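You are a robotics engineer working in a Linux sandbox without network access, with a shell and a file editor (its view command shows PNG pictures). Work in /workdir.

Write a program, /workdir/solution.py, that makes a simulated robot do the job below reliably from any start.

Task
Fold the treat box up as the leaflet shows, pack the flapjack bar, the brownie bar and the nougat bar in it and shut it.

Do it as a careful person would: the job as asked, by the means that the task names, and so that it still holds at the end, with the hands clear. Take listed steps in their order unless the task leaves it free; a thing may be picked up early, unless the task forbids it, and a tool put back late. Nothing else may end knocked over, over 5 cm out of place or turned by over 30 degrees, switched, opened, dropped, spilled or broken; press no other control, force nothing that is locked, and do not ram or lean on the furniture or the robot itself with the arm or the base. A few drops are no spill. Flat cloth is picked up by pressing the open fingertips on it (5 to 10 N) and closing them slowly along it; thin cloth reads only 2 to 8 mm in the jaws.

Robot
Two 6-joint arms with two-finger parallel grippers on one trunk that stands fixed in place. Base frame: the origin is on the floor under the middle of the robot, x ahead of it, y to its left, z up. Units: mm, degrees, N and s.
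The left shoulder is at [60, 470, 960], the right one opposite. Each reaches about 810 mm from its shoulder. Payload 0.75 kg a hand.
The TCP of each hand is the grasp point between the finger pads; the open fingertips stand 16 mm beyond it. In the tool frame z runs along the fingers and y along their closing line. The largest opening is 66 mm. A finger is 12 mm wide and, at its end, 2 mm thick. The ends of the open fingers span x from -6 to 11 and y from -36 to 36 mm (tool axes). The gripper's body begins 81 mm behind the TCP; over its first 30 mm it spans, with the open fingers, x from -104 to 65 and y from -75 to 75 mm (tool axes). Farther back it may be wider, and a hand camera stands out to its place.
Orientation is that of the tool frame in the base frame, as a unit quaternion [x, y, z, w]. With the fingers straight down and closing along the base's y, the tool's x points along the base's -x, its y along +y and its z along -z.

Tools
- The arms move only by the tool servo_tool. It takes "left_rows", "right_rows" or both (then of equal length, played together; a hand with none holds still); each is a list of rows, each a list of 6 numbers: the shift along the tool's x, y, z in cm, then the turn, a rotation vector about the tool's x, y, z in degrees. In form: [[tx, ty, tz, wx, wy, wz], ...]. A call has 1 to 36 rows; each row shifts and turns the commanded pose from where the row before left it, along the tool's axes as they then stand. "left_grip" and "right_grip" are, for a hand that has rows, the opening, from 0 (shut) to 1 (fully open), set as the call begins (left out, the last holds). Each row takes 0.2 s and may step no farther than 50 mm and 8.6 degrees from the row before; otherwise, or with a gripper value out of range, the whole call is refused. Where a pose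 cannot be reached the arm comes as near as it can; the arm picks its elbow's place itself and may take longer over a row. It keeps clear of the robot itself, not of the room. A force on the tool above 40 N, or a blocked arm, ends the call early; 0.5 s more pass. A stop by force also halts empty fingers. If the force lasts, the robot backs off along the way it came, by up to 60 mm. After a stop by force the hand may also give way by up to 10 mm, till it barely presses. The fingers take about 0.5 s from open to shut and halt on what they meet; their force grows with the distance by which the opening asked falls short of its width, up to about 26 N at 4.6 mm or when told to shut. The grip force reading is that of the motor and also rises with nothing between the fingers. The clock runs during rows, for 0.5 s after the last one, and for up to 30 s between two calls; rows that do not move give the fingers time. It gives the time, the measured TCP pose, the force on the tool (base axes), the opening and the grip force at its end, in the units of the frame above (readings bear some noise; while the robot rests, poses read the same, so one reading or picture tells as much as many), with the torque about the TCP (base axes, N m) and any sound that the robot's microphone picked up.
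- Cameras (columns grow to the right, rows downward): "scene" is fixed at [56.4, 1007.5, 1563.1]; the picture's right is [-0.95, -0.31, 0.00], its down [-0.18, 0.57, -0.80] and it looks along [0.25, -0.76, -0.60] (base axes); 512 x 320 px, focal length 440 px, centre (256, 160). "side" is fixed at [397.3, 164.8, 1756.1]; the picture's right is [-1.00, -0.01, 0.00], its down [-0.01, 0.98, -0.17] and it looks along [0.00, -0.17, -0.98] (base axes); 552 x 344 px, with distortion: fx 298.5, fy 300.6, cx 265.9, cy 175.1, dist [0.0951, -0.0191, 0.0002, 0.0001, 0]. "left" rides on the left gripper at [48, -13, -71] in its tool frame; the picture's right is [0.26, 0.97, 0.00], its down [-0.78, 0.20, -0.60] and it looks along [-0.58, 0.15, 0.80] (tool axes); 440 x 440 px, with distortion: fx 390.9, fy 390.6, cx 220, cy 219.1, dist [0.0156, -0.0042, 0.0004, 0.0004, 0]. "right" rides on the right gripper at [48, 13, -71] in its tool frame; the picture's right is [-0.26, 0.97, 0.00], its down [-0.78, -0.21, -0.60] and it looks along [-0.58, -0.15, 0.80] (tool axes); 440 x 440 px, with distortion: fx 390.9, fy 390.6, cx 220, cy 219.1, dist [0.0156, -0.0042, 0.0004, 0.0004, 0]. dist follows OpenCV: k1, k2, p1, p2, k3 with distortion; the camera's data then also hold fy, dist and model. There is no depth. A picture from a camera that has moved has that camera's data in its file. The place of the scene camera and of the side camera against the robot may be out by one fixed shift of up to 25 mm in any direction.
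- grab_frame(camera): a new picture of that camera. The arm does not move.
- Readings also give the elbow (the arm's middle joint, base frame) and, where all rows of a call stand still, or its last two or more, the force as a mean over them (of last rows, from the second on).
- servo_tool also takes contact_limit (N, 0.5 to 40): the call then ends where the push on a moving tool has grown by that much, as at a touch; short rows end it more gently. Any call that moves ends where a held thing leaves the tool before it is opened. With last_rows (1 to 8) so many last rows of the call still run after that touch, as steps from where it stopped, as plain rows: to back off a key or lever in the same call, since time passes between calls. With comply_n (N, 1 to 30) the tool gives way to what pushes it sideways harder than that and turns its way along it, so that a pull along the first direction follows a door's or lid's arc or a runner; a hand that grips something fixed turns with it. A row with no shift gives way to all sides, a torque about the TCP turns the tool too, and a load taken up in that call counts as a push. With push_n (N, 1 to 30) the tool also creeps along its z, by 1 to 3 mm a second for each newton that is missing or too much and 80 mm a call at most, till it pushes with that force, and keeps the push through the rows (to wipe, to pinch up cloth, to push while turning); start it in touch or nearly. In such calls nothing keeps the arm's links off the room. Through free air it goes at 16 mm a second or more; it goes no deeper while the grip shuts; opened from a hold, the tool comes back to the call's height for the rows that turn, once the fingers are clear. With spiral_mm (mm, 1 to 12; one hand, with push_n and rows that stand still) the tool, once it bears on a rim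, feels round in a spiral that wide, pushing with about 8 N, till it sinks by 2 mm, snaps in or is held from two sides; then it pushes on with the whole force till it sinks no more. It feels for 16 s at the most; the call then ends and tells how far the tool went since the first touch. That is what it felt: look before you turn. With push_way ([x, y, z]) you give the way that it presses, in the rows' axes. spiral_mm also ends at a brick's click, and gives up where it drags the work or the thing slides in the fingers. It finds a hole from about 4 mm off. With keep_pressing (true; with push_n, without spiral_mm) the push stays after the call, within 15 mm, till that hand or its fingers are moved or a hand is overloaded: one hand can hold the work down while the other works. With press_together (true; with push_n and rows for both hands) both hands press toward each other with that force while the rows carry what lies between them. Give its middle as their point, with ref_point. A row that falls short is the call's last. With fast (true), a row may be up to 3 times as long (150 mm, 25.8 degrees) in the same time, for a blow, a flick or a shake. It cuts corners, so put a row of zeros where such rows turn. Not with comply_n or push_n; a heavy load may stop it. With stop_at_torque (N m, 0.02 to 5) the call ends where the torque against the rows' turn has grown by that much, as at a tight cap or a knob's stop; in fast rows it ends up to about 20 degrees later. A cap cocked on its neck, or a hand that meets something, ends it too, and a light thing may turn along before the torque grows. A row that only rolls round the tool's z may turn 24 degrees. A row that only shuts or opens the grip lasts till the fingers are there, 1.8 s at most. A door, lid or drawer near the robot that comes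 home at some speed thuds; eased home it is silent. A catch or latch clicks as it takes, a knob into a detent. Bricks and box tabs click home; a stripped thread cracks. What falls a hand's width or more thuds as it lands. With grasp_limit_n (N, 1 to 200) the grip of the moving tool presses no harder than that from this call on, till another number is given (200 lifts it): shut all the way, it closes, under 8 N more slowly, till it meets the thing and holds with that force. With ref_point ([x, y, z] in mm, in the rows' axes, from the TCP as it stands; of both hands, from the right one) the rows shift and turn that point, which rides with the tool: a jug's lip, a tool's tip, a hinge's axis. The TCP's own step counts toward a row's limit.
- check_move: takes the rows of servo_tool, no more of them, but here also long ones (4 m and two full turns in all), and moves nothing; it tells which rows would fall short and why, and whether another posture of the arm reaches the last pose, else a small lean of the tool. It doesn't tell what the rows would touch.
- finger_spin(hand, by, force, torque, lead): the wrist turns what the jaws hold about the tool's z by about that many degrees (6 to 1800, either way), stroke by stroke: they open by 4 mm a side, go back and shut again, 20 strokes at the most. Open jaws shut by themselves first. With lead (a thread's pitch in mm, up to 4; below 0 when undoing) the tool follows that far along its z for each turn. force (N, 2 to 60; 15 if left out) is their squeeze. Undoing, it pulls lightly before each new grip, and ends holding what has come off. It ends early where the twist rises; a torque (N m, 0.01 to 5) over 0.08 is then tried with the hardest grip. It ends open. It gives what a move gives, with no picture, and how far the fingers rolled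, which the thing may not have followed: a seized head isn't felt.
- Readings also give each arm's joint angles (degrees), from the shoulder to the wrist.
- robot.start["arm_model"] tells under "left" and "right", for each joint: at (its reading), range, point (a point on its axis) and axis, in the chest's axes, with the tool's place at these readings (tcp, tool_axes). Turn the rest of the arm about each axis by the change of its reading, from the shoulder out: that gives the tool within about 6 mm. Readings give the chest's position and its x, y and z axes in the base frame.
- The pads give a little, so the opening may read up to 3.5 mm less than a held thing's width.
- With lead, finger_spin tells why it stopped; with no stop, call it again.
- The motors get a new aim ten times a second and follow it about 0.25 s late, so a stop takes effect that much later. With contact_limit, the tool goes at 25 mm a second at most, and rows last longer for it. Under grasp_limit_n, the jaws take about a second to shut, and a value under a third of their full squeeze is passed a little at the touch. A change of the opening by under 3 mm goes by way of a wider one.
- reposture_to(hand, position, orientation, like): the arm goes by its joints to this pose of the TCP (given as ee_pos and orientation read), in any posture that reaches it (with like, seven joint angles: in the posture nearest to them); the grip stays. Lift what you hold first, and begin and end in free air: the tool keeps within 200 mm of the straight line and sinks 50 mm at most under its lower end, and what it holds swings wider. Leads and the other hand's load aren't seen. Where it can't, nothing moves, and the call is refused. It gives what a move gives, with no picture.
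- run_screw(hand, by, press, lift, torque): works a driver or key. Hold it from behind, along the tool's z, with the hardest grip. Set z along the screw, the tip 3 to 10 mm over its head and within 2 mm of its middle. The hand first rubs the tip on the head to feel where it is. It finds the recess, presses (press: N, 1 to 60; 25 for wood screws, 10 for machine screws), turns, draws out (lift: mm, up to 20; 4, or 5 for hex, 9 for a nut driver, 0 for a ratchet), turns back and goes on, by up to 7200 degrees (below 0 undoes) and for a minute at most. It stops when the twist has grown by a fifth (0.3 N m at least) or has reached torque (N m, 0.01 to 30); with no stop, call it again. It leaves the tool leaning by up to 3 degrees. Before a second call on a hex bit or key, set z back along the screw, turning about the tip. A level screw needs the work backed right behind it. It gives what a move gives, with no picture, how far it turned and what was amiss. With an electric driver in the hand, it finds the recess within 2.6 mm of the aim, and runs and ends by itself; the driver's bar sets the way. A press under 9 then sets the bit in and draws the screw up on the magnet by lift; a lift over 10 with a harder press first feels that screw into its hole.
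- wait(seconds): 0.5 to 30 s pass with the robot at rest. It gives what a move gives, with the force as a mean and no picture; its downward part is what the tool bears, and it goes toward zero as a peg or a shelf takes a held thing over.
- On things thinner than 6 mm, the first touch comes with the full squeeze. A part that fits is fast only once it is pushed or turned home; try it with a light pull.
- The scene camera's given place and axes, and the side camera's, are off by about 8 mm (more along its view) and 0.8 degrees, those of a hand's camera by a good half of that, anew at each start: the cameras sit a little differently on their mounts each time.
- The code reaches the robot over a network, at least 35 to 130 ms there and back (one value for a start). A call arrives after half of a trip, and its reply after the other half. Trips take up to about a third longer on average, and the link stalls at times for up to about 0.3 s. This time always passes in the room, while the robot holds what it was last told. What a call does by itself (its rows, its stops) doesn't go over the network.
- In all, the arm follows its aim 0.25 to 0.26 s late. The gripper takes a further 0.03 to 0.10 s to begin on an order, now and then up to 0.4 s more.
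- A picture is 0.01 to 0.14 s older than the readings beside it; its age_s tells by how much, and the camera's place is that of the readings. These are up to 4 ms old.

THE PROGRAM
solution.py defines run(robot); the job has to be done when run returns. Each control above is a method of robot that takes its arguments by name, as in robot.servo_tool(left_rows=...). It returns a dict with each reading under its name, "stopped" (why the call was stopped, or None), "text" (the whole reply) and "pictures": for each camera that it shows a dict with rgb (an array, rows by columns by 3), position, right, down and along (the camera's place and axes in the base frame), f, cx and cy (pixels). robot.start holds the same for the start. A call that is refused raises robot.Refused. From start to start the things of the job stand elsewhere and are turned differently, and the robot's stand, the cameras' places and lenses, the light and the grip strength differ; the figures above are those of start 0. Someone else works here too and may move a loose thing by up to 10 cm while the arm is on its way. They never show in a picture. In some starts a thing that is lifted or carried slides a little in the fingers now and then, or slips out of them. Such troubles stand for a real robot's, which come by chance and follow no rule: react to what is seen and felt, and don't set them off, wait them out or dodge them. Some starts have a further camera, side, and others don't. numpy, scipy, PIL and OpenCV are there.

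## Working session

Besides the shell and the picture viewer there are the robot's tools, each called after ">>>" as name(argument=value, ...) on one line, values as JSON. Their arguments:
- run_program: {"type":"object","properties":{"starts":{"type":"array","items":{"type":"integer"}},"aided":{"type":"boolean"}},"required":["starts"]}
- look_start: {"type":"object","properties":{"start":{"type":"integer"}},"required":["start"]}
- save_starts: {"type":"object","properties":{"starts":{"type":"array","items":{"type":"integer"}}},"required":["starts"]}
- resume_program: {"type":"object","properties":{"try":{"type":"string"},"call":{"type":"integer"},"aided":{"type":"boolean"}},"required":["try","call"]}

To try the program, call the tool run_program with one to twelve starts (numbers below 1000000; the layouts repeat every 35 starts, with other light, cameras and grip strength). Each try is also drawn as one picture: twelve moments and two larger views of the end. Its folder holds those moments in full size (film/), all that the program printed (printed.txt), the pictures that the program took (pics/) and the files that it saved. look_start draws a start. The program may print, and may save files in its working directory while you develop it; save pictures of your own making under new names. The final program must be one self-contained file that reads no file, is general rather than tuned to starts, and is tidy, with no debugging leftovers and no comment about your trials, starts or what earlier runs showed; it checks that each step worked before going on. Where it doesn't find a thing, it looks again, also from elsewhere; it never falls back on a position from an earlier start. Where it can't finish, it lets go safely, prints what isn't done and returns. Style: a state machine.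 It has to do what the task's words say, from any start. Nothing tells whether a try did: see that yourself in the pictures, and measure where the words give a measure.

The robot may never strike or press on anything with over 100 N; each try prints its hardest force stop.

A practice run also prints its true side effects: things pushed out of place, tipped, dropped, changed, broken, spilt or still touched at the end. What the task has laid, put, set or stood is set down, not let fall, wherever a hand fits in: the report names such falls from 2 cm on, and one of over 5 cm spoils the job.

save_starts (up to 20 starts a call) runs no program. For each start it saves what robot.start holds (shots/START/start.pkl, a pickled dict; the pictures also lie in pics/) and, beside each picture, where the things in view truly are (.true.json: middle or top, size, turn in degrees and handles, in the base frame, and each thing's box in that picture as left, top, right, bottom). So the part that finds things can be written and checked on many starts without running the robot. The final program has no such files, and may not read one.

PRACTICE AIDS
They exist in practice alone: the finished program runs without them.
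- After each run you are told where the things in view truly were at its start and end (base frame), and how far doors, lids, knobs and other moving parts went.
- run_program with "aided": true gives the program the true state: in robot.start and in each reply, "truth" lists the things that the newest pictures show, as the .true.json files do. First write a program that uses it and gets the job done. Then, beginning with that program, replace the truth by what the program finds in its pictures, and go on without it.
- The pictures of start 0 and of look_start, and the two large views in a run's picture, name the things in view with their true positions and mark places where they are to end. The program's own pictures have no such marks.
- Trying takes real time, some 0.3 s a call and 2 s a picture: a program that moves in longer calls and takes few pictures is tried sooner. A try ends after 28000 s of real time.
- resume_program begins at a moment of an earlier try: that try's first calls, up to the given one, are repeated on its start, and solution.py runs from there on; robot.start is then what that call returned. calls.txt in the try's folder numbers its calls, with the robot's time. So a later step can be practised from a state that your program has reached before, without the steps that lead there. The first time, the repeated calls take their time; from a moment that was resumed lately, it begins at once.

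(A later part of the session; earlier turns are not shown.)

```bash
cd /workdir && cat src/job.py src/front.py
```

```text
from worktop import *

# ---------------------------------------------------------------- the job

ANY_ANGLE = range(-12, 125, 4)
SIDES = ('right side', 'left side')
EARS = ('left back ear', 'right back ear', 'left front ear', 'right front ear')
NEAR_STAND = 290.0          # at a crease nearer than this, the robot's stand may be in the hand's way
LID = {'back wall': range(0, 91, 6), 'lid': range(0, 91, 10)}


class GiveUp(Exception):
    """A step has been tried too often."""


class Job:
    """The state machine. Each state checks what is done, does one piece of work and names the next state."""

    STATES = ('survey', 'find_bars', 'clear_table', 'fold_sides', 'fold_ears', 'square_sides',
              'close_front', 'fold_lid_edges', 'fold_back', 'pack_bars', 'shut_box', 'done')

    def __init__(self, robot):
        self.box, self.bars = Box(), the_bars()
        self.rig = Rig(robot, self.box, self.bars)
        self.eyes, self.worktop = Eyes(self.rig), None
        self.state, self.interrupted = 'survey', None
        self.tries, self.full_strokes = Counter(), Counter()
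        self.loose = []     # groups of creases that have been worked since the last look

    def run(self):
        while self.state != 'done':
            self.rig.note(('state', self))
            try:
                self.state = getattr(self, self.state)()
            except (Trouble, self.rig.robot.Refused) as trouble:
                print('In %s: %s.' % (self.state, trouble))
                self.rig.note('TROUBLE %s' % trouble)
                self.state, self.interrupted = 'recover', self.interrupted or self.state
            except GiveUp as reason:
                undone = self.STATES[self.STATES.index(self.interrupted or self.state):-1]
                print('Giving up on %s. Not done: %s.' % (reason, ', '.join(undone).replace('_', ' ')))
                self.rig.note('GIVEUP %s' % reason)
                self.state = 'done'
        self.rig.withdraw()

    # ---- shared by the states

    def attempt(self, what, most):
        self.tries[what] += 1
        if self.tries[what] > most:
            raise GiveUp(what)

    def look(self, arm, along, across=0.0):
        """Find the box anew, from over a spot on it and farther out. Gives the hand's picture.

        Where a view leaves doubt, it looks from elsewhere and searches wider.
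        """
        box, best, most, view = self.box, None, 0.55, None
        for hand, distance, spans in ((arm, 370, (48, 48, 9)), (self.rig.other(arm), 440, (132, 132, 30)), (arm, 480, (132, 132, 30))):
            pictures = [self.eyes.look_at(hand, apply(box.pose, [across, along, 0]), distance + box.height_of('lid', 297) / 2, -across / 220),
                        self.eyes.from_scene()]
            seen = track_box(pictures, box, self.loose, spans)
            shown, due = agreement(pictures, seen)
            self.rig.note(('look', self, hand, pictures, seen, shown, due))
            if shown / due > most:
                best, most, view = seen, shown / due, pictures[0]
            if most > 0.78:
                break
            along, across = 40, 0
        if best is None:
            raise Trouble('the box is not seen where it was')
        box.place, box.angles, self.loose = best.place, best.angles, []
        return view

    def misplaced(self, within=22.0):
        """Tells whether the box had strayed from its place; if so it is slid back."""
        lack = self.worktop.place - self.box.place
        if np.hypot(*lack[:2]) < within and abs(wrap(lack[2])) < within / 3:
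            return False
        self.attempt('sliding the box to its place', 25)
        drag_box(self.rig, self.box, self.worktop.place)
        self.look(self.rig.left, 40)
        return True

    def stroke(self, name, top, spots):
        """One stroke at a crease that lies on the table, and a look at what it did. Tells whether it ran to its end."""
        hinge, angle = self.box.hinge(name), self.box.angles[name]
        crease = choose_crease(self.rig, hinge, panel_length(name), spots, 15 if angle < SLIDING else 30, (0, 25, 50),
                               as_balls(self.box.raised_points()))
        self.rig.note('== %s %s %s %s %s' % (name, crease.arm.name, crease.along, crease.side, crease.tilts))
        self.rig.park(self.rig.other(crease.arm))
        whole = fold_stroke(self.rig, crease, angle, top)
        self.look(crease.arm, 0.9 * PANELS[name].hinge[1, 3], 0.7 * PANELS[name].hinge[0, 3])
        return whole

    def fold_on(self, name, least, top, spots):
        """Tells whether a panel was short of its least angle; if so it gets a stroke, to the top where it is steep enough.

        A low panel's angle is hard to see: one that stays low is taken as flat, which suits any low angle.
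        """
        angle = self.box.angles[name]
        if angle > least - 2 * max(self.tries[name] - 3, 0):
            return False
        if not self.misplaced(10 if self.box.hinge(name)[0, 3] < NEAR_STAND else 22):
            self.attempt(name, 12)
            if angle < (22 if self.tries[name] > 2 else 0):
                self.box.angles[name] = 0.0
            self.loose = [{name: ANY_ANGLE}] + [{ear: range(-24, 9, 8)} for ear in carried_by(name)[1:]]
            if self.stroke(name, top + 4 * self.full_strokes[name], spots) and angle >= SLIDING:
                self.full_strokes[name] += 1
        return True

    def locate(self, bar):
        """Find a bar anew: with the fixed cameras, else from the right hand."""
        if not bar.find_in(self.eyes.from_afar()):
            targets = [] if bar.place is None else [bar.place[:2]]
            if not any(bar.find_in([self.eyes.look_at(self.rig.right, np.r_[target, TABLE], 430)])
                       for target in targets + [(400, -170), (560, -150), self.box.place[:2]]):
                raise Trouble('the %s is not to be seen' % bar.name)
        self.rig.note(('bar', bar, 'located'))

    def move_bar(self, bar, ends, slants):
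        self.attempt('moving the ' + bar.name, 9)
        self.rig.park(self.rig.left)
        poses = hover_over(self.rig, self.eyes, bar, ends, slants)
        if poses is None or not carry_bar(self.rig, self.eyes, bar, poses):
            self.rig.park(self.rig.right)
            self.locate(bar)
        self.rig.note(('bar', bar, 'moved'))

    def set_aside(self, bars):
        """Move one of some bars to a free place within easy reach."""
        bar, places = self.worktop.clearing_move(bars)
        for place in places:
            ends = grips_at(self.rig, bar, place)
            if plan_carry(self.rig, bar, ends, SLANTED):
                return self.move_bar(bar, ends, SLANTED)
        raise Trouble('the %s cannot be moved to a free place' % bar.name)

    def check_tray(self):
        """See where in the box the bars lie."""
        view = self.look(self.rig.right, 30)
        for bar in self.bars:
            if bar.floor and not bar.fit_to(view, self.box):
                self.rig.park(*self.rig.arms)
                self.locate(bar)
            bar.floor and self.rig.note(('bar', bar, 'moved'))

    def is_packed(self, bar):
        x, y, _ = apply(inverse(self.box.pose), bar.points).T
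        return abs(x).max() < 84 and -60 < y.min() and y.max() < 82

    # ---- the states

    def recover(self):
        self.attempt('the job after many troubles', 14)
        self.rig.withdraw()
        if self.worktop:
            self.look(self.rig.left, 40)
        state, self.interrupted = self.interrupted, None
        return state

    def survey(self):
        """Find the flat blank, and by it learn how the arms and the cameras truly stand."""
        self.attempt('finding the blank', 4)
        self.rig.park(*self.rig.arms)
        if not self.eyes.find_blank(self.box):
            raise Trouble('the blank is not to be seen')
        self.eyes.place_fixed_cameras(self.box)
        if not self.eyes.calibrate(self.box):
            raise Trouble('the views of the blank disagree')
        self.rig.note(('calibrated',))
        return 'find_bars'

    def find_bars(self):
        pictures = self.eyes.place_fixed_cameras(self.box)
        for bar in self.bars:
            self.locate(bar)
        middle = np.mean([bar.place[:2] for bar in self.bars], 0)
        self.worktop = Worktop(self.rig, pictures + [self.eyes.look_at(self.rig.right, np.r_[middle - 30, TABLE], 450)])
        self.rig.note('corner %s place %s' % (self.worktop.corner, self.worktop.place))
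        return 'clear_table'

    def clear_table(self):
        """Get the bars out of the blank's way, and slide it to where both hands reach it."""
        in_the_way = [bar for bar in self.bars if self.worktop.room_beside_blank(bar.points).min()
                      < IN_THE_WAY - 5 * min(self.tries['moving the ' + bar.name], 1.5)]
        if in_the_way:
            self.set_aside(in_the_way)
        return 'clear_table' if in_the_way or self.misplaced() else 'fold_sides'

    def fold_sides(self):
        return 'fold_sides' if any(self.fold_on(name, 79, 148, (0, 60, -60)) for name in SIDES) else 'fold_ears'

    def fold_ears(self):
        for name in EARS:
            if self.box.angles[name] < 72:
                if not self.misplaced():
                    self.attempt(name, 4)
                    side = PANELS[name].parent
                    self.loose = [{name: ANY_ANGLE}, {side: self.box.angles[side] + np.arange(-15, 6, 5)}]
                    self.rig.park(*self.rig.arms)
                    fold_ear(self.rig, self.box, name, 151 + 6 * ('back' in name) + 6 * (self.tries[name] > 1))
                    self.look(*((self.rig.left, 30) if 'back' in name else (self.rig.right, -30)))
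                return 'fold_ears'
        return 'square_sides'

    def square_sides(self):
        """Folding the ears lets the sides sag outward: push them upright again."""
        for name in SIDES:
            what = 'squaring the ' + name
            if self.box.angles[name] < 84 - 3 * self.tries[what]:
                if not self.misplaced():
                    self.attempt(what, 4)
                    self.loose = [{name: ANY_ANGLE}] + [{ear: range(60, 111, 10)} for ear in carried_by(name)[1:]]
                    self.stroke(name, 85 + 10 * self.tries[what], (0, 30, -30))
                return 'square_sides'
        return 'close_front'

    def close_front(self):
        """Roll the front wall over the ears till its tabs click."""
        if self.box.angles['front wall'] > 78 and (self.rig.clicks >= 2 or self.tries['the front wall'] > 3):
            self.box.angles.update(dict.fromkeys(FRONT + SIDES + EARS, 89.0))
            bear_on_front(self.rig, self.box)
            let_go(self.rig, self.rig.right)
            self.worktop.place[1] -= 45
            return 'fold_lid_edges'
        self.loose = [dict.fromkeys(FRONT, (0, 25, 55, 90))] + [{name: range(70, 101, 5)} for name in SIDES]
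        if not self.misplaced(15):
            self.attempt('the front wall', 6)
            self.rig.park(self.rig.right)
            roll_front(self.rig, self.box)
            self.look(self.rig.right, -40)
        return 'close_front'

    def fold_lid_edges(self):
        """The wings have to slip in by themselves; the flap is left short, so that its spring holds the lid shut."""
        edges = (('right lid wing', 91, 158, (0, 30)), ('left lid wing', 91, 158, (0,)), ('lid flap', 55, 106, (0, 50, -50)))
        return 'fold_lid_edges' if any(self.fold_on(*edge) for edge in edges) else 'fold_back'

    def fold_back(self):
        """Stand the back wall up. It springs back to a lean that leaves the tray open."""
        if self.tries['raising the back wall'] and self.box.angles['back wall'] > 33:
            return 'pack_bars'
        if self.box.height_of('lid', 297) > 60:
            self.attempt('raising the back wall', 3)
            self.loose = [LID]
            raise_back(self.rig, self.box)
        elif self.misplaced(15):
            return 'fold_back'
        else:
            self.attempt('lifting the lid', 4)
            self.loose = [LID]
            self.rig.park(self.rig.left)
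            lift_lid(self.rig, self.box)
        self.look(self.rig.right, 60)
        return 'fold_back'

    def pack_bars(self):
        for bar in self.bars:
            if not self.is_packed(bar):
                slot = np.r_[apply(self.box.pose, [bar.slot, 8, 0])[:2], self.box.place[2] + 90]
                ends = grips_at(self.rig, bar, slot, CARD, [(-bar.slot / 10, 0)])
                if plan_carry(self.rig, bar, ends, SQUARE):
                    self.move_bar(bar, ends, SQUARE)
                else:
                    self.set_aside([bar])
                self.check_tray()
                return 'pack_bars'
        return 'shut_box'

    def shut_box(self):
        if self.box.height_of('lid', 297) < 90 and self.box.angles['lid'] > 60:
            return 'done'
        self.attempt('shutting the lid', 4)
        self.loose = [LID]
        shut_lid(self.rig, self.box)
        self.look(self.rig.right, 30)
        return 'shut_box'


def run(robot):
    Job(robot).run()
from ears import *

# ---------------------------------------------------------------- the front wall
# Stages of the inner fingertip: mm inward of the front crease, lean, gap, height; then N inward and N down.

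PRISE = [(-44, -4, 66, 1.6, 0, 6), (-35, -4, 66, 1.6, 14, 6), (-35, -4, 66, 15, 17, 0), (-31, -4, 66, 27, 15, 2),
         (-26, -4, 66, 38, 13, 4), (-16, -4, 66, 49, 9, 6), (-6, -4, 66, 55, 6, 7)]
SCOOP = [(-112, -38, 0, 2, 0, 0), (-99, -38, 0, 3, 4, 0), (-92, -38, 0, 16, 6, -2), (-83, -36, 0, 27, 6, -1),
         (-71, -33, 0, 33, 4, 0), (-53, -30, 0, 31, 4, -2), (-45, -33, 0, 40, 4, -2), (-34, -36, 0, 49, 4, -1)]
RAISE = [(-18, -40, 54, 57, 3, 0), (0, -40, 54, 61, 3, 0), (20, -40, 54, 63, 3, 0), (39, -40, 54, 59, 5, 3),
         (40.5, -38, 54, 46, 3, 6)]
RAISE_AGAIN = [(-28, -40, 40, 66, 0, 0), (0, -40, 40, 66, 3, 0), (29, -40, 40, 63, 8, 0), (29, -40, 40, 50, 8, 4)]


def pinch_stages(begin):
    """The hand comes upright as it shuts, while its outer fingertip slides down the wall."""
    _, lean, gap, height = begin[:4]
    stages = []
    for share, left in ((0.26, 0.66), (0.5, 0.42), (0.76, 0.21), (1, 0)):
        wide, turn = gap + share * (12 - gap), np.radians(left * lean)
        outer = 13 + (height + gap * np.sin(np.radians(lean)) - 13) * (1 - share)
        stages.append((wide * np.cos(turn) - 2, left * lean, wide, outer - wide * np.sin(turn)))
    return stages


def rocked(hinge, T, angle):
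    pivot = hinge @ frame([6, 0, 14])
    return pivot @ frame(R=rot_y(angle)) @ inverse(pivot) @ T


def roll_front(rig, box):
    """Sweep the front wall up and its inner wall over the ears, then pinch the two till the tabs click."""
    arm, hinge = rig.right, box.hinge('front wall')
    prise = PRISE if box.height_of('inner wall', -187) < 16 and box.angles['front wall'] < 30 else []
    stages = RAISE_AGAIN if sum(box.angles[name] for name in FRONT) > 115 else prise + SCOOP + RAISE
    ways = []
    for side, tilt in product((1, -1), (0, 10, -10, 18, -18, 26, -26)):
        crease = Crease(arm, hinge, 0, 0, side, (tilt, tilt))
        poses = [crease.pose(*stage[:4]) for stage in stages + pinch_stages(stages[-1])]
        ways.append(((tilt / 25) ** 2, poses + [rocked(hinge, poses[-1], 8)]))
    poses, hold = choose_pair(rig, box, arm, ways, [(x, y) for y in (35, 50, 62) for x in (0, -30, 30)], NOTHING)
    hold_down(rig, rig.left, hold, (0, 0, -28))
    rig.travel(arm, lifted(poses[0], 15), stages[0][2])
    for i, (T, (_, _, gap, _, inward, down)) in enumerate(zip(poses, stages)):
        if prise and i == len(prise):
            rig.wait(SET_TIME)
            rig.work(arm, frame(hinge[:3, :3] @ (-24, 0, 7)) @ arm.goal, step=6)
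            rig.move(arm, lifted(T, 40), gap=0)
            rig.note('prised', arm)
        rig.work(arm, T, step=5, gap=gap, force=hinge[:3, :3] @ (inward, 0, -down))
        rig.note('stage %d' % gap, arm)
    rig.work(arm, *poses[len(stages):-1], turn=7, gap=0, grasp_limit_n=10, force=hinge[:3, :3] @ (2, 0, -4), still=2)
    rig.note('pinched', arm)
    if arm.gap < 36:
        seat_tabs(rig, hinge, poses[-2])
    rig.move(arm, gap=arm.gap + 20, grasp_limit_n=200, still=2)
    rig.move(arm, lifted(arm.goal, 60))
    let_go(rig, rig.left)
    rig.note('front released', arm)


def seat_tabs(rig, hinge, upright):
    """Rocking the pinch outward lifts the tabs over the floor; rocking it inward drives them into their slots."""
    arm = rig.right
    most = max([8] + [angle for angle in (10, 12) if arm.joints_for(rocked(hinge, upright, angle)) is not None])
    outward, level, inward = [rocked(hinge, upright, angle) for angle in (-14, 3, most)]
    for _ in range(6):
        rig.work(arm, arm.goal, gap=0, grasp_limit_n=200, still=3)
        rig.work(arm, level, turn=3)
        rig.note('level', arm)
        if arm.gap > 11:
            rig.work(arm, outward, turn=2, still=2)
        elif arm.gap > 2 * CARD:
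            rig.work(arm, inward, turn=1.5, force=(0, 0, -12), still=2)
            rig.note('inward', arm)
            rig.work(arm, arm.goal, arm.goal, arm.goal, level, turn=3, gap=0, grasp_limit_n=7, force=(0, 0, -6))
        if rig.clicks >= 2 or arm.gap < 2 * CARD:
            return


def easiest_run(rig, arm, hinge, stages):
    """The poses for a run of stages (mm inward of a crease, height, lean, gap)."""
    creases = [Crease(arm, hinge, 0, 0, side, (tilt, tilt)) for side in (1, -1) for tilt in (0, 12, -12, 25, -25)]
    return rig.easiest(arm, [((crease.tilts[0] / 30) ** 2, [crease.pose(inward, lean, gap, height) for inward, height, lean, gap in stages])
                             for crease in creases])


def bear_on_front(rig, box, later=()):
    """Press on top of the front wall with the underside of the right hand's shut fingers.

    Gives the poses for some later places of the fingertips (mm inward of the front crease, height).
    """
    arm = rig.right
    bearing, *poses = easiest_run(rig, arm, box.hinge('front wall'), [(*spot, -58, 0) for spot in [(16, 47), *later]])
    rig.travel(arm, lifted(bearing, 20), 0)
    rig.move(arm, bearing, step=5)
    rig.move(arm, force=(0, 0, -22), still=2)
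    rig.note('borne', arm)
    return poses
```

```bash
cd /workdir && cat src/kin.py src/motion.py src/boxmodel.py
```

```text
from collections import Counter, namedtuple
from itertools import permutations, product

import numpy as np
import cv2
from scipy.ndimage import gaussian_filter1d, map_coordinates, maximum_filter1d
from scipy.spatial import ConvexHull, cKDTree
from scipy.spatial.distance import cdist
from scipy.spatial.transform import Rotation as Rot

# ---------------------------------------------------------------- geometry

def rot_x(deg):
    c, s = np.cos(np.radians(deg)), np.sin(np.radians(deg))
    return np.array([[1, 0, 0], [0, c, -s], [0, s, c]])


def rot_y(deg):
    c, s = np.cos(np.radians(deg)), np.sin(np.radians(deg))
    return np.array([[c, 0, s], [0, 1, 0], [-s, 0, c]])


def rot_z(deg):
    c, s = np.cos(np.radians(deg)), np.sin(np.radians(deg))
    return np.array([[c, -s, 0], [s, c, 0], [0, 0, 1]])


def rot_vec(deg3):
    return cv2.Rodrigues(np.radians(np.asarray(deg3, float)))[0]


def vec_of(R):
    return np.degrees(Rot.from_matrix(R).as_rotvec())


def unit(v):
    v = np.asarray(v, float)
    return v / max(np.linalg.norm(v), 1e-12)


def frame(p=(0, 0, 0), R=None):
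    T = np.eye(4)
    T[:3, 3] = p
    if R is not None:
        T[:3, :3] = R
    return T


def inverse(T):
    return frame(-T[:3, :3].T @ T[:3, 3], T[:3, :3].T)


def apply(T, pts):
    return np.asarray(pts, float) @ T[:3, :3].T + T[:3, 3]


def wrap(deg):
    return (deg + 180.0) % 360.0 - 180.0


def blend(A, B, s):
    turn = vec_of(A[:3, :3].T @ B[:3, :3])
    return frame(A[:3, 3] + s * (B[:3, 3] - A[:3, 3]), A[:3, :3] @ rot_vec(s * turn))


def gap_between(A, B):
    return np.linalg.norm(A[:3, 3] - B[:3, 3]), np.linalg.norm(vec_of(A[:3, :3].T @ B[:3, :3]))


def inset(corners, points):
    """How far points lie inside the convex figure around some corners, in the plane."""
    sides = ConvexHull(corners[:, :2], qhull_options='QJ').equations
    return -(points[..., :2] @ sides[:, :2].T + sides[:, 2]).max(-1)


# ---------------------------------------------------------------- kinematics

UPPER_ARM = np.array([59.55, 0.0, 300.0])
FOREARM = 300.0
HAND = 199.74
JOINT_LOW = np.array([-175.0, -104.0, 15.0, -175.0, -105.0, -175.0])
JOINT_HIGH = np.array([175.0, 70.0, 178.0, 175.0, 126.0, 175.0])
JOINT_SIGN = {'left': np.array([-1, 1, 1, -1, 1, -1.0]), 'right': np.ones(6)}
SHOULDER = {'left': np.array([60.0, 470.0, 960.0]), 'right': np.array([60.0, -470.0, 960.0])}


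def read_joints(reply, hand):
    return np.delete(np.array(reply[hand + '_joint angles'], float), 2) * JOINT_SIGN[hand]


def arm_chain(shoulder, q):
    """The tool frame, and a point on and the direction of each joint's axis."""
    R0 = rot_z(q[0])
    R1 = R0 @ rot_y(q[1])
    elbow = shoulder + R1 @ UPPER_ARM
    R2 = R1 @ rot_y(q[2] - 90)
    wrist = elbow + R2[:, 0] * FOREARM
    R3 = R2 @ rot_x(q[3])
    R4 = R3 @ rot_y(q[4])
    tool = frame(wrist + R4[:, 0] * HAND, R4 @ rot_x(q[5]) @ rot_y(90))
    points = np.array([shoulder, shoulder, elbow, wrist, wrist, wrist])
    axes = np.array([R0[:, 2], R0[:, 1], R0[:, 1], R2[:, 0], R3[:, 1], R4[:, 0]])
    return tool, points, axes


def arm_joints(shoulder, T):
    """Joint angles for a tool frame, with the elbow up. Toward what is out of reach the arm is straight."""
    w = T[:3, 3] - HAND * T[:3, 2] - shoulder
    upper = np.linalg.norm(UPPER_ARM)
    reach = np.clip(np.linalg.norm(w), 20, upper + FOREARM - 1e-3)
    offset = np.degrees(np.arctan2(UPPER_ARM[0], UPPER_ARM[2]))
    at_shoulder = np.degrees(np.arccos((upper ** 2 + reach ** 2 - FOREARM ** 2) / (2 * upper * reach)))
    at_elbow = np.degrees(np.arccos((upper ** 2 + FOREARM ** 2 - reach ** 2) / (2 * upper * FOREARM)))
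    q0 = np.degrees(np.arctan2(w[1], w[0]))
    q1 = np.degrees(np.arctan2(np.hypot(w[0], w[1]), w[2])) - at_shoulder - offset
    q2 = 180 - at_elbow + offset
    W = (rot_z(q0) @ rot_y(q1 + q2 - 90)).T @ T[:3, :3] @ rot_y(-90)
    q4 = np.degrees(np.arccos(np.clip(W[0, 0], -1, 1)))
    q3 = np.degrees(np.arctan2(W[1, 0], -W[2, 0]))
    q5 = np.degrees(np.arctan2(W[0, 1], W[0, 2]))
    return np.array([q0, q1, q2, q3, q4, q5])
from kin import *

# ---------------------------------------------------------------- arms

TABLE = 740.0
FULL_GAP = 66.0
TIP = np.array([3.5, 0.0, 16.4])                              # between the fingertips, tool frame
STIFFNESS = np.array([86.0, 305.0, 300.0, 80.0, 88.0, 20.0])  # N m per radian
FIRM = 28.0                                                   # N, as read: well short of the robot's stop
NO_FORCE = (0.0, 0.0, 0.0)


class Trouble(Exception):
    """A step cannot go on as planned."""


def gravity_load(tool, points, axes):
    """Torque (N m) that the arm's own weight puts on each joint."""
    masses = [(2, 0.8, points[2]), (3, 0.6, (points[2] + points[3]) / 2), (6, 0.9, (points[3] + tool[:3, 3]) / 2)]
    return sum(-0.00981 * kg * np.cross(axes, place - points)[:, 2] * (np.arange(6) < joints)
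               for joints, kg, place in masses)


class Arm:
    """One soft arm: its readings, its commanded pose and what has been learnt of its errors."""

    def __init__(self, name, reply):
        self.name = name
        self.shoulder = SHOULDER[name]
        self.errors = np.zeros(15)      # shoulder shift, joint offsets, camera shift, camera turn
        self.lag = np.array([0.2, 0.72, 0.48, 0.13, 0.1, 0.33])   # degrees that a joint trails its aim
        self.sag = np.array([0.0, 0.13, 0.15, 0.2, 0.2, 0.0])     # degrees per N m of the arm's weight
        self.doubt = np.diag(np.r_[np.zeros(6), 0.05, 0.1, 0.14, 0.05, 0.05, 0.05, 0, 0.03, 0.05, 0.15, 0.15, 0] ** 2)
        self.read(reply)
        self.restart()

    def read(self, reply):
        q = read_joints(reply, self.name)
        tool, points, axes = arm_chain(self.shoulder, q)
        miss = np.array(reply[self.name + '_ee_pos']) - tool[:3, 3]
        J = np.radians(np.cross(axes[:3], tool[:3, 3] - points[:3])).T
        q[:3] += 0.6 * np.linalg.solve(J.T @ J + np.eye(3), J.T @ miss)
        self.q = q
        self.gap = reply[self.name + '_finger_gap']
        self.squeeze = reply[self.name + '_grip_force']
        self.felt = np.array(reply[self.name + '_ft_force'])

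    def restart(self, sunk=1.0):
        """Guess the commanded pose from the readings and the share of its sag by which the arm has sunk."""
        self.aim = self.q - sunk * self.sag * gravity_load(*arm_chain(self.shoulder, self.q))
        self.commanded = arm_chain(self.shoulder, self.aim)[0]
        self.pivot = self.commanded[:3, 3].copy()
        self.doubt[:6], self.doubt[:, :6] = 0, 0
        self.doubt[:6, :6] = np.diag([3.0, 3.0, 4.0, 0.5, 0.5, 0.5]) ** 2
        self.goal, self.goal_q = self.pose, self.q.copy()
        self.way, self.force, self.trim = np.zeros(6), np.zeros(3), np.zeros(3)

    def chain(self, q, errors=None):
        """Where the arm truly is at these readings."""
        errors = self.errors if errors is None else errors
        return arm_chain(self.shoulder + errors[:3], q + errors[3:9])

    @property
    def pose(self):
        return self.chain(self.q)[0]

    @property
    def lack(self):
        """How far the fingertips are from their goal."""
        return np.linalg.norm(apply(self.goal, TIP) - apply(self.pose, TIP))

    @property
    def firm(self):
        """The present push, with its downward part set right by what is felt."""
        return np.r_[self.force[:2], np.clip(self.force[2] + 0.7 * (np.linalg.norm(self.felt) - FIRM), -44, -18)]

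    def joints_for(self, T, nearest=False):
        """The readings at which the tool truly is at T. Where there are none: None, or the nearest."""
        q = wrap(arm_joints(self.shoulder + self.errors[:3], T) - self.errors[3:9])
        within = np.clip(q, JOINT_LOW, JOINT_HIGH)
        return within if nearest or (within == q).all() else None

    def rows_to(self, T, force):
        """Rows that bring the tool to T while its tips press with that force."""
        q = self.joints_for(frame(self.trim) @ T, nearest=True)
        self.way = np.clip(self.way + (q - self.goal_q) / 0.05, -1, 1)
        self.goal, self.goal_q, self.force = T, q, np.asarray(force, float)
        tool, points, axes = arm_chain(self.shoulder, q)
        torque = np.cross(axes, apply(tool, TIP) - points) @ self.force / 1000
        self.aim = q + np.degrees(torque / STIFFNESS) + self.lag * self.way - self.sag * gravity_load(tool, points, axes)
        begin = self.commanded
        target = arm_chain(self.shoulder, np.clip(self.aim, JOINT_LOW + 0.3, JOINT_HIGH - 0.3))[0]
        far, turn = gap_between(begin, target)
        parts, rows = int(max(far / 49, turn / 8.5)) + 1, []
        for i in range(parts):
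            there = blend(begin, target, (i + 1) / parts)
            step = inverse(self.commanded) @ there
            self.commanded = there
            rows.append([float(v) for v in np.r_[step[:3, 3] / 10, vec_of(step[:3, :3])]])
        return rows

    def learn(self):
        """After a move through free air: refine the commanded pose, the joints' lag and their sag.

        Tells whether the arm was where it was expected.
        """
        tool, points, axes = arm_chain(self.shoulder, self.q)
        J = np.r_[np.radians(np.cross(axes, tool[:3, 3] - points)).T, axes.T]
        carried = np.eye(6)
        carried[:3, 3:] = np.radians(np.cross(np.eye(3), tool[:3, 3] - self.pivot)).T
        H = np.c_[carried, -J * self.way, J * gravity_load(tool, points, axes)]
        miss = J @ (self.q - self.goal_q)
        noise = np.diag([1.0, 1.0, 1.0, 0.4, 0.4, 0.4]) ** 2
        expected = miss @ np.linalg.solve(H @ self.doubt @ H.T + noise, miss) < 60
        if not expected:
            self.pivot, H[:, :6] = tool[:3, 3], np.eye(6)
            self.doubt[:6, :6] += 400 * noise
        gain = np.linalg.solve(H @ self.doubt @ H.T + noise, H @ self.doubt).T
        change = gain @ miss
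        self.doubt -= gain @ H @ self.doubt
        self.doubt[:6, :6] += np.diag([0.1, 0.1, 0.1, 0.01, 0.01, 0.01]) ** 2
        self.commanded = frame(self.pivot + change[:3], rot_vec(change[3:6])) @ frame(-self.pivot) @ self.commanded
        self.lag += change[6:12]
        self.sag += change[12:]
        return expected


# ---------------------------------------------------------------- the hand's shape

def hand_axes(along, closing):
    """The tool's axes with the fingers pointing along one direction and closing along another."""
    z = unit(along)
    y = unit(np.asarray(closing, float) - z * np.dot(closing, z))
    return np.array([np.cross(y, z), y, z]).T


def leaning(heading, lean, roll):
    """The tool's axes with the fingers pointing down and toward a heading; with no roll the camera is on top."""
    return rot_z(heading) @ rot_y(-lean) @ rot_x(180) @ rot_z(roll)


def finger_corners(side, gap, back=0.0):
    """Corners (tool frame) of a finger's section so far behind its tip."""
    return np.array([[x, side * (gap / 2 + y), TIP[2] - back]
                     for x in (-1.3 - 0.38 * back, 8.4 + 0.3 * back) for y in (0.096 * back, 2.5 + 0.42 * back)])


def finger_room(T, gap, points):
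    """How far the nearest of some points is from the fingers."""
    x, y, z = apply(inverse(T), points).T
    back, out = TIP[2] - z, np.abs(y) - gap / 2
    return np.max([-back, back - 97, -1.3 - 0.38 * back - x, x - 8.4 - 0.3 * back,
                   0.096 * back - out, out - 2.5 - 0.42 * back], axis=0).min(initial=100)


def tip_pose(place, R, side=0, gap=0.0):
    """The tool pose with the lowest corner of a fingertip (side 0: of both) at the height of a place, right over it."""
    corners = np.concatenate([finger_corners(s, gap) for s in ((side,) if side else (1, -1))]) @ R.T
    middle = R @ (TIP + [0, side * gap / 2, 0])
    return frame(np.asarray(place, float) - [middle[0], middle[1], corners[:, 2].min()], R)


HAND_BALLS = np.array([[0, 57, -99, 18], [0, -57, -99, 18], [0, 25, -103, 24], [0, -25, -103, 24],
                       [-80, 0, -105, 27], [-45, 0, -115, 24], [50, 13, -82, 17], [50, -13, -82, 17],
                       [0, 0, -140, 36], [0, 0, -175, 34]], float)


def arm_balls(arm, q):
    """Balls (centre and radius) that hold the hand, but for its fingertips, and the forearm."""
    tool, points, _ = arm.chain(q)
    forearm = points[3] + np.linspace(0, 1, 7)[:, None] * (points[2] - points[3])
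    return np.c_[np.r_[apply(tool, HAND_BALLS[:, :3]), forearm], np.r_[HAND_BALLS[:, 3], np.full(7, 34.0)]]
from motion import *

# ---------------------------------------------------------------- the box
# Box frame: origin in the middle of the base's card, x toward the right side, y toward the lid.

CARD = 3.0


def mirrored(outline):
    return [(-x, y) for x, y in outline[::-1]]


def both_halves(half):
    return half + mirrored(half)


def box_panels():
    """For each panel of the flat blank: its parent, its hinge (x toward the parent) and its outline."""
    panels = {'base': (None, (0, 0), 0, both_halves([(96.5, -86.6), (96.5, 86.6)])),
              'front wall': ('base', (0, -86.6), 90, both_halves([(98, -134.6), (98, -86.6)])),
              'wall top': ('front wall', (0, -134.6), 90, both_halves([(93.7, -141.4), (93.7, -134.6)])),
              'inner wall': ('wall top', (0, -141.4), 90, both_halves(
                  [(35.3, -187.5), (37, -190.5), (69, -190.5), (70.7, -187.5), (90.7, -187.5), (93.3, -141.4)])),
              'back wall': ('base', (0, 86.6), -90, both_halves([(96.5, 86.6), (96.5, 134.7)])),
              'lid': ('back wall', (0, 134.7), -90, both_halves([(91.9, 134.7), (91.9, 297.7)])),
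              'lid flap': ('lid', (0, 297.7), -90, both_halves([(88, 297.7), (77, 337.5)]))}
    for hand, s in (('right', 1), ('left', -1)):
        for name, parent, (x, y), heading, outline in (
                ('side', 'base', (96.5, 0), 90 + 90 * s, [(96.5, -84), (144.7, -84), (144.7, 84), (96.5, 84)]),
                ('front ear', hand + ' side', (121.2, -83.2), 90,
                 [(99.7, -143.2), (132.7, -143.2), (142.7, -123.2), (142.7, -83.2), (99.7, -83.2)]),
                ('back ear', hand + ' side', (121.2, 83.2), -90,
                 [(99.7, 83.2), (142.7, 83.2), (142.7, 118.3), (132.7, 138.3), (99.7, 138.3)]),
                ('lid wing', 'lid', (91.9, 230), 90 + 90 * s,
                 [(91.9, 141), (98.5, 142.5), (110, 149.5), (122, 166), (132, 186), (132, 275), (91.9, 291)])):
            panels[hand + ' ' + name] = (parent, (s * x, y), heading, outline if s > 0 else mirrored(outline))
    return {name: Panel(parent, frame([*hinge, 0], rot_z(heading)), np.c_[np.array(outline, float), np.zeros(len(outline))])
            for name, (parent, hinge, heading, outline) in panels.items()}


Panel = namedtuple('Panel', 'parent hinge outline')
PANELS = box_panels()
CREASES = list(PANELS)[1:]
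FRONT = ('front wall', 'wall top', 'inner wall')


def panel_frames(pose, angles):
    """For each panel, the frame that takes its flat outline to where it is."""
    frames = {'base': pose}
    for name in CREASES:
        parent, hinge, _ = PANELS[name]
        frames[name] = frames[parent] @ hinge @ frame(R=rot_y(angles[name])) @ inverse(hinge)
    return frames


def carried_by(name):
    return [name] + [panel for child in CREASES if PANELS[child].parent == name for panel in carried_by(child)]


def panel_length(name):
    return -apply(inverse(PANELS[name].hinge), PANELS[name].outline)[:, 0].min()


def spread_points(outline, step=15.0):
    """Points along an outline and along smaller copies of it."""
    rings = [outline.mean(0) + share * (outline - outline.mean(0)) for share in (1, 0.66, 0.33)]
    return np.concatenate([np.linspace(a, b, int(np.linalg.norm(b - a) / step) + 1, endpoint=False)
                           for ring in rings for a, b in zip(ring, np.roll(ring, -1, 0))])


PANEL_POINTS = {name: spread_points(panel.outline) for name, panel in PANELS.items()}


class Box:
    """Where the box is thought to lie and how far each crease is folded."""

    def __init__(self):
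        self.place = np.zeros(3)        # x, y and turn
        self.angles = dict.fromkeys(CREASES, 0.0)

    def but(self, place, angles=()):
        other = Box()
        other.place, other.angles = np.array(place, float), {**self.angles, **dict(angles)}
        return other

    @property
    def pose(self):
        return frame([self.place[0], self.place[1], TABLE + CARD / 2], rot_z(self.place[2]))

    def hinge(self, name):
        return panel_frames(self.pose, self.angles)[PANELS[name].parent] @ PANELS[name].hinge

    def height_of(self, name, y):
        """How far a point on the blank's middle line is off the table."""
        return apply(panel_frames(np.eye(4), self.angles)[name], [0, y, 0])[2]

    def raised_points(self):
        """Points on the panels that are off the table."""
        frames = panel_frames(self.pose, self.angles)
        points = np.concatenate([apply(frames[name], PANEL_POINTS[name]) for name in PANELS])
        return points[points[:, 2] > TABLE + 12]
```

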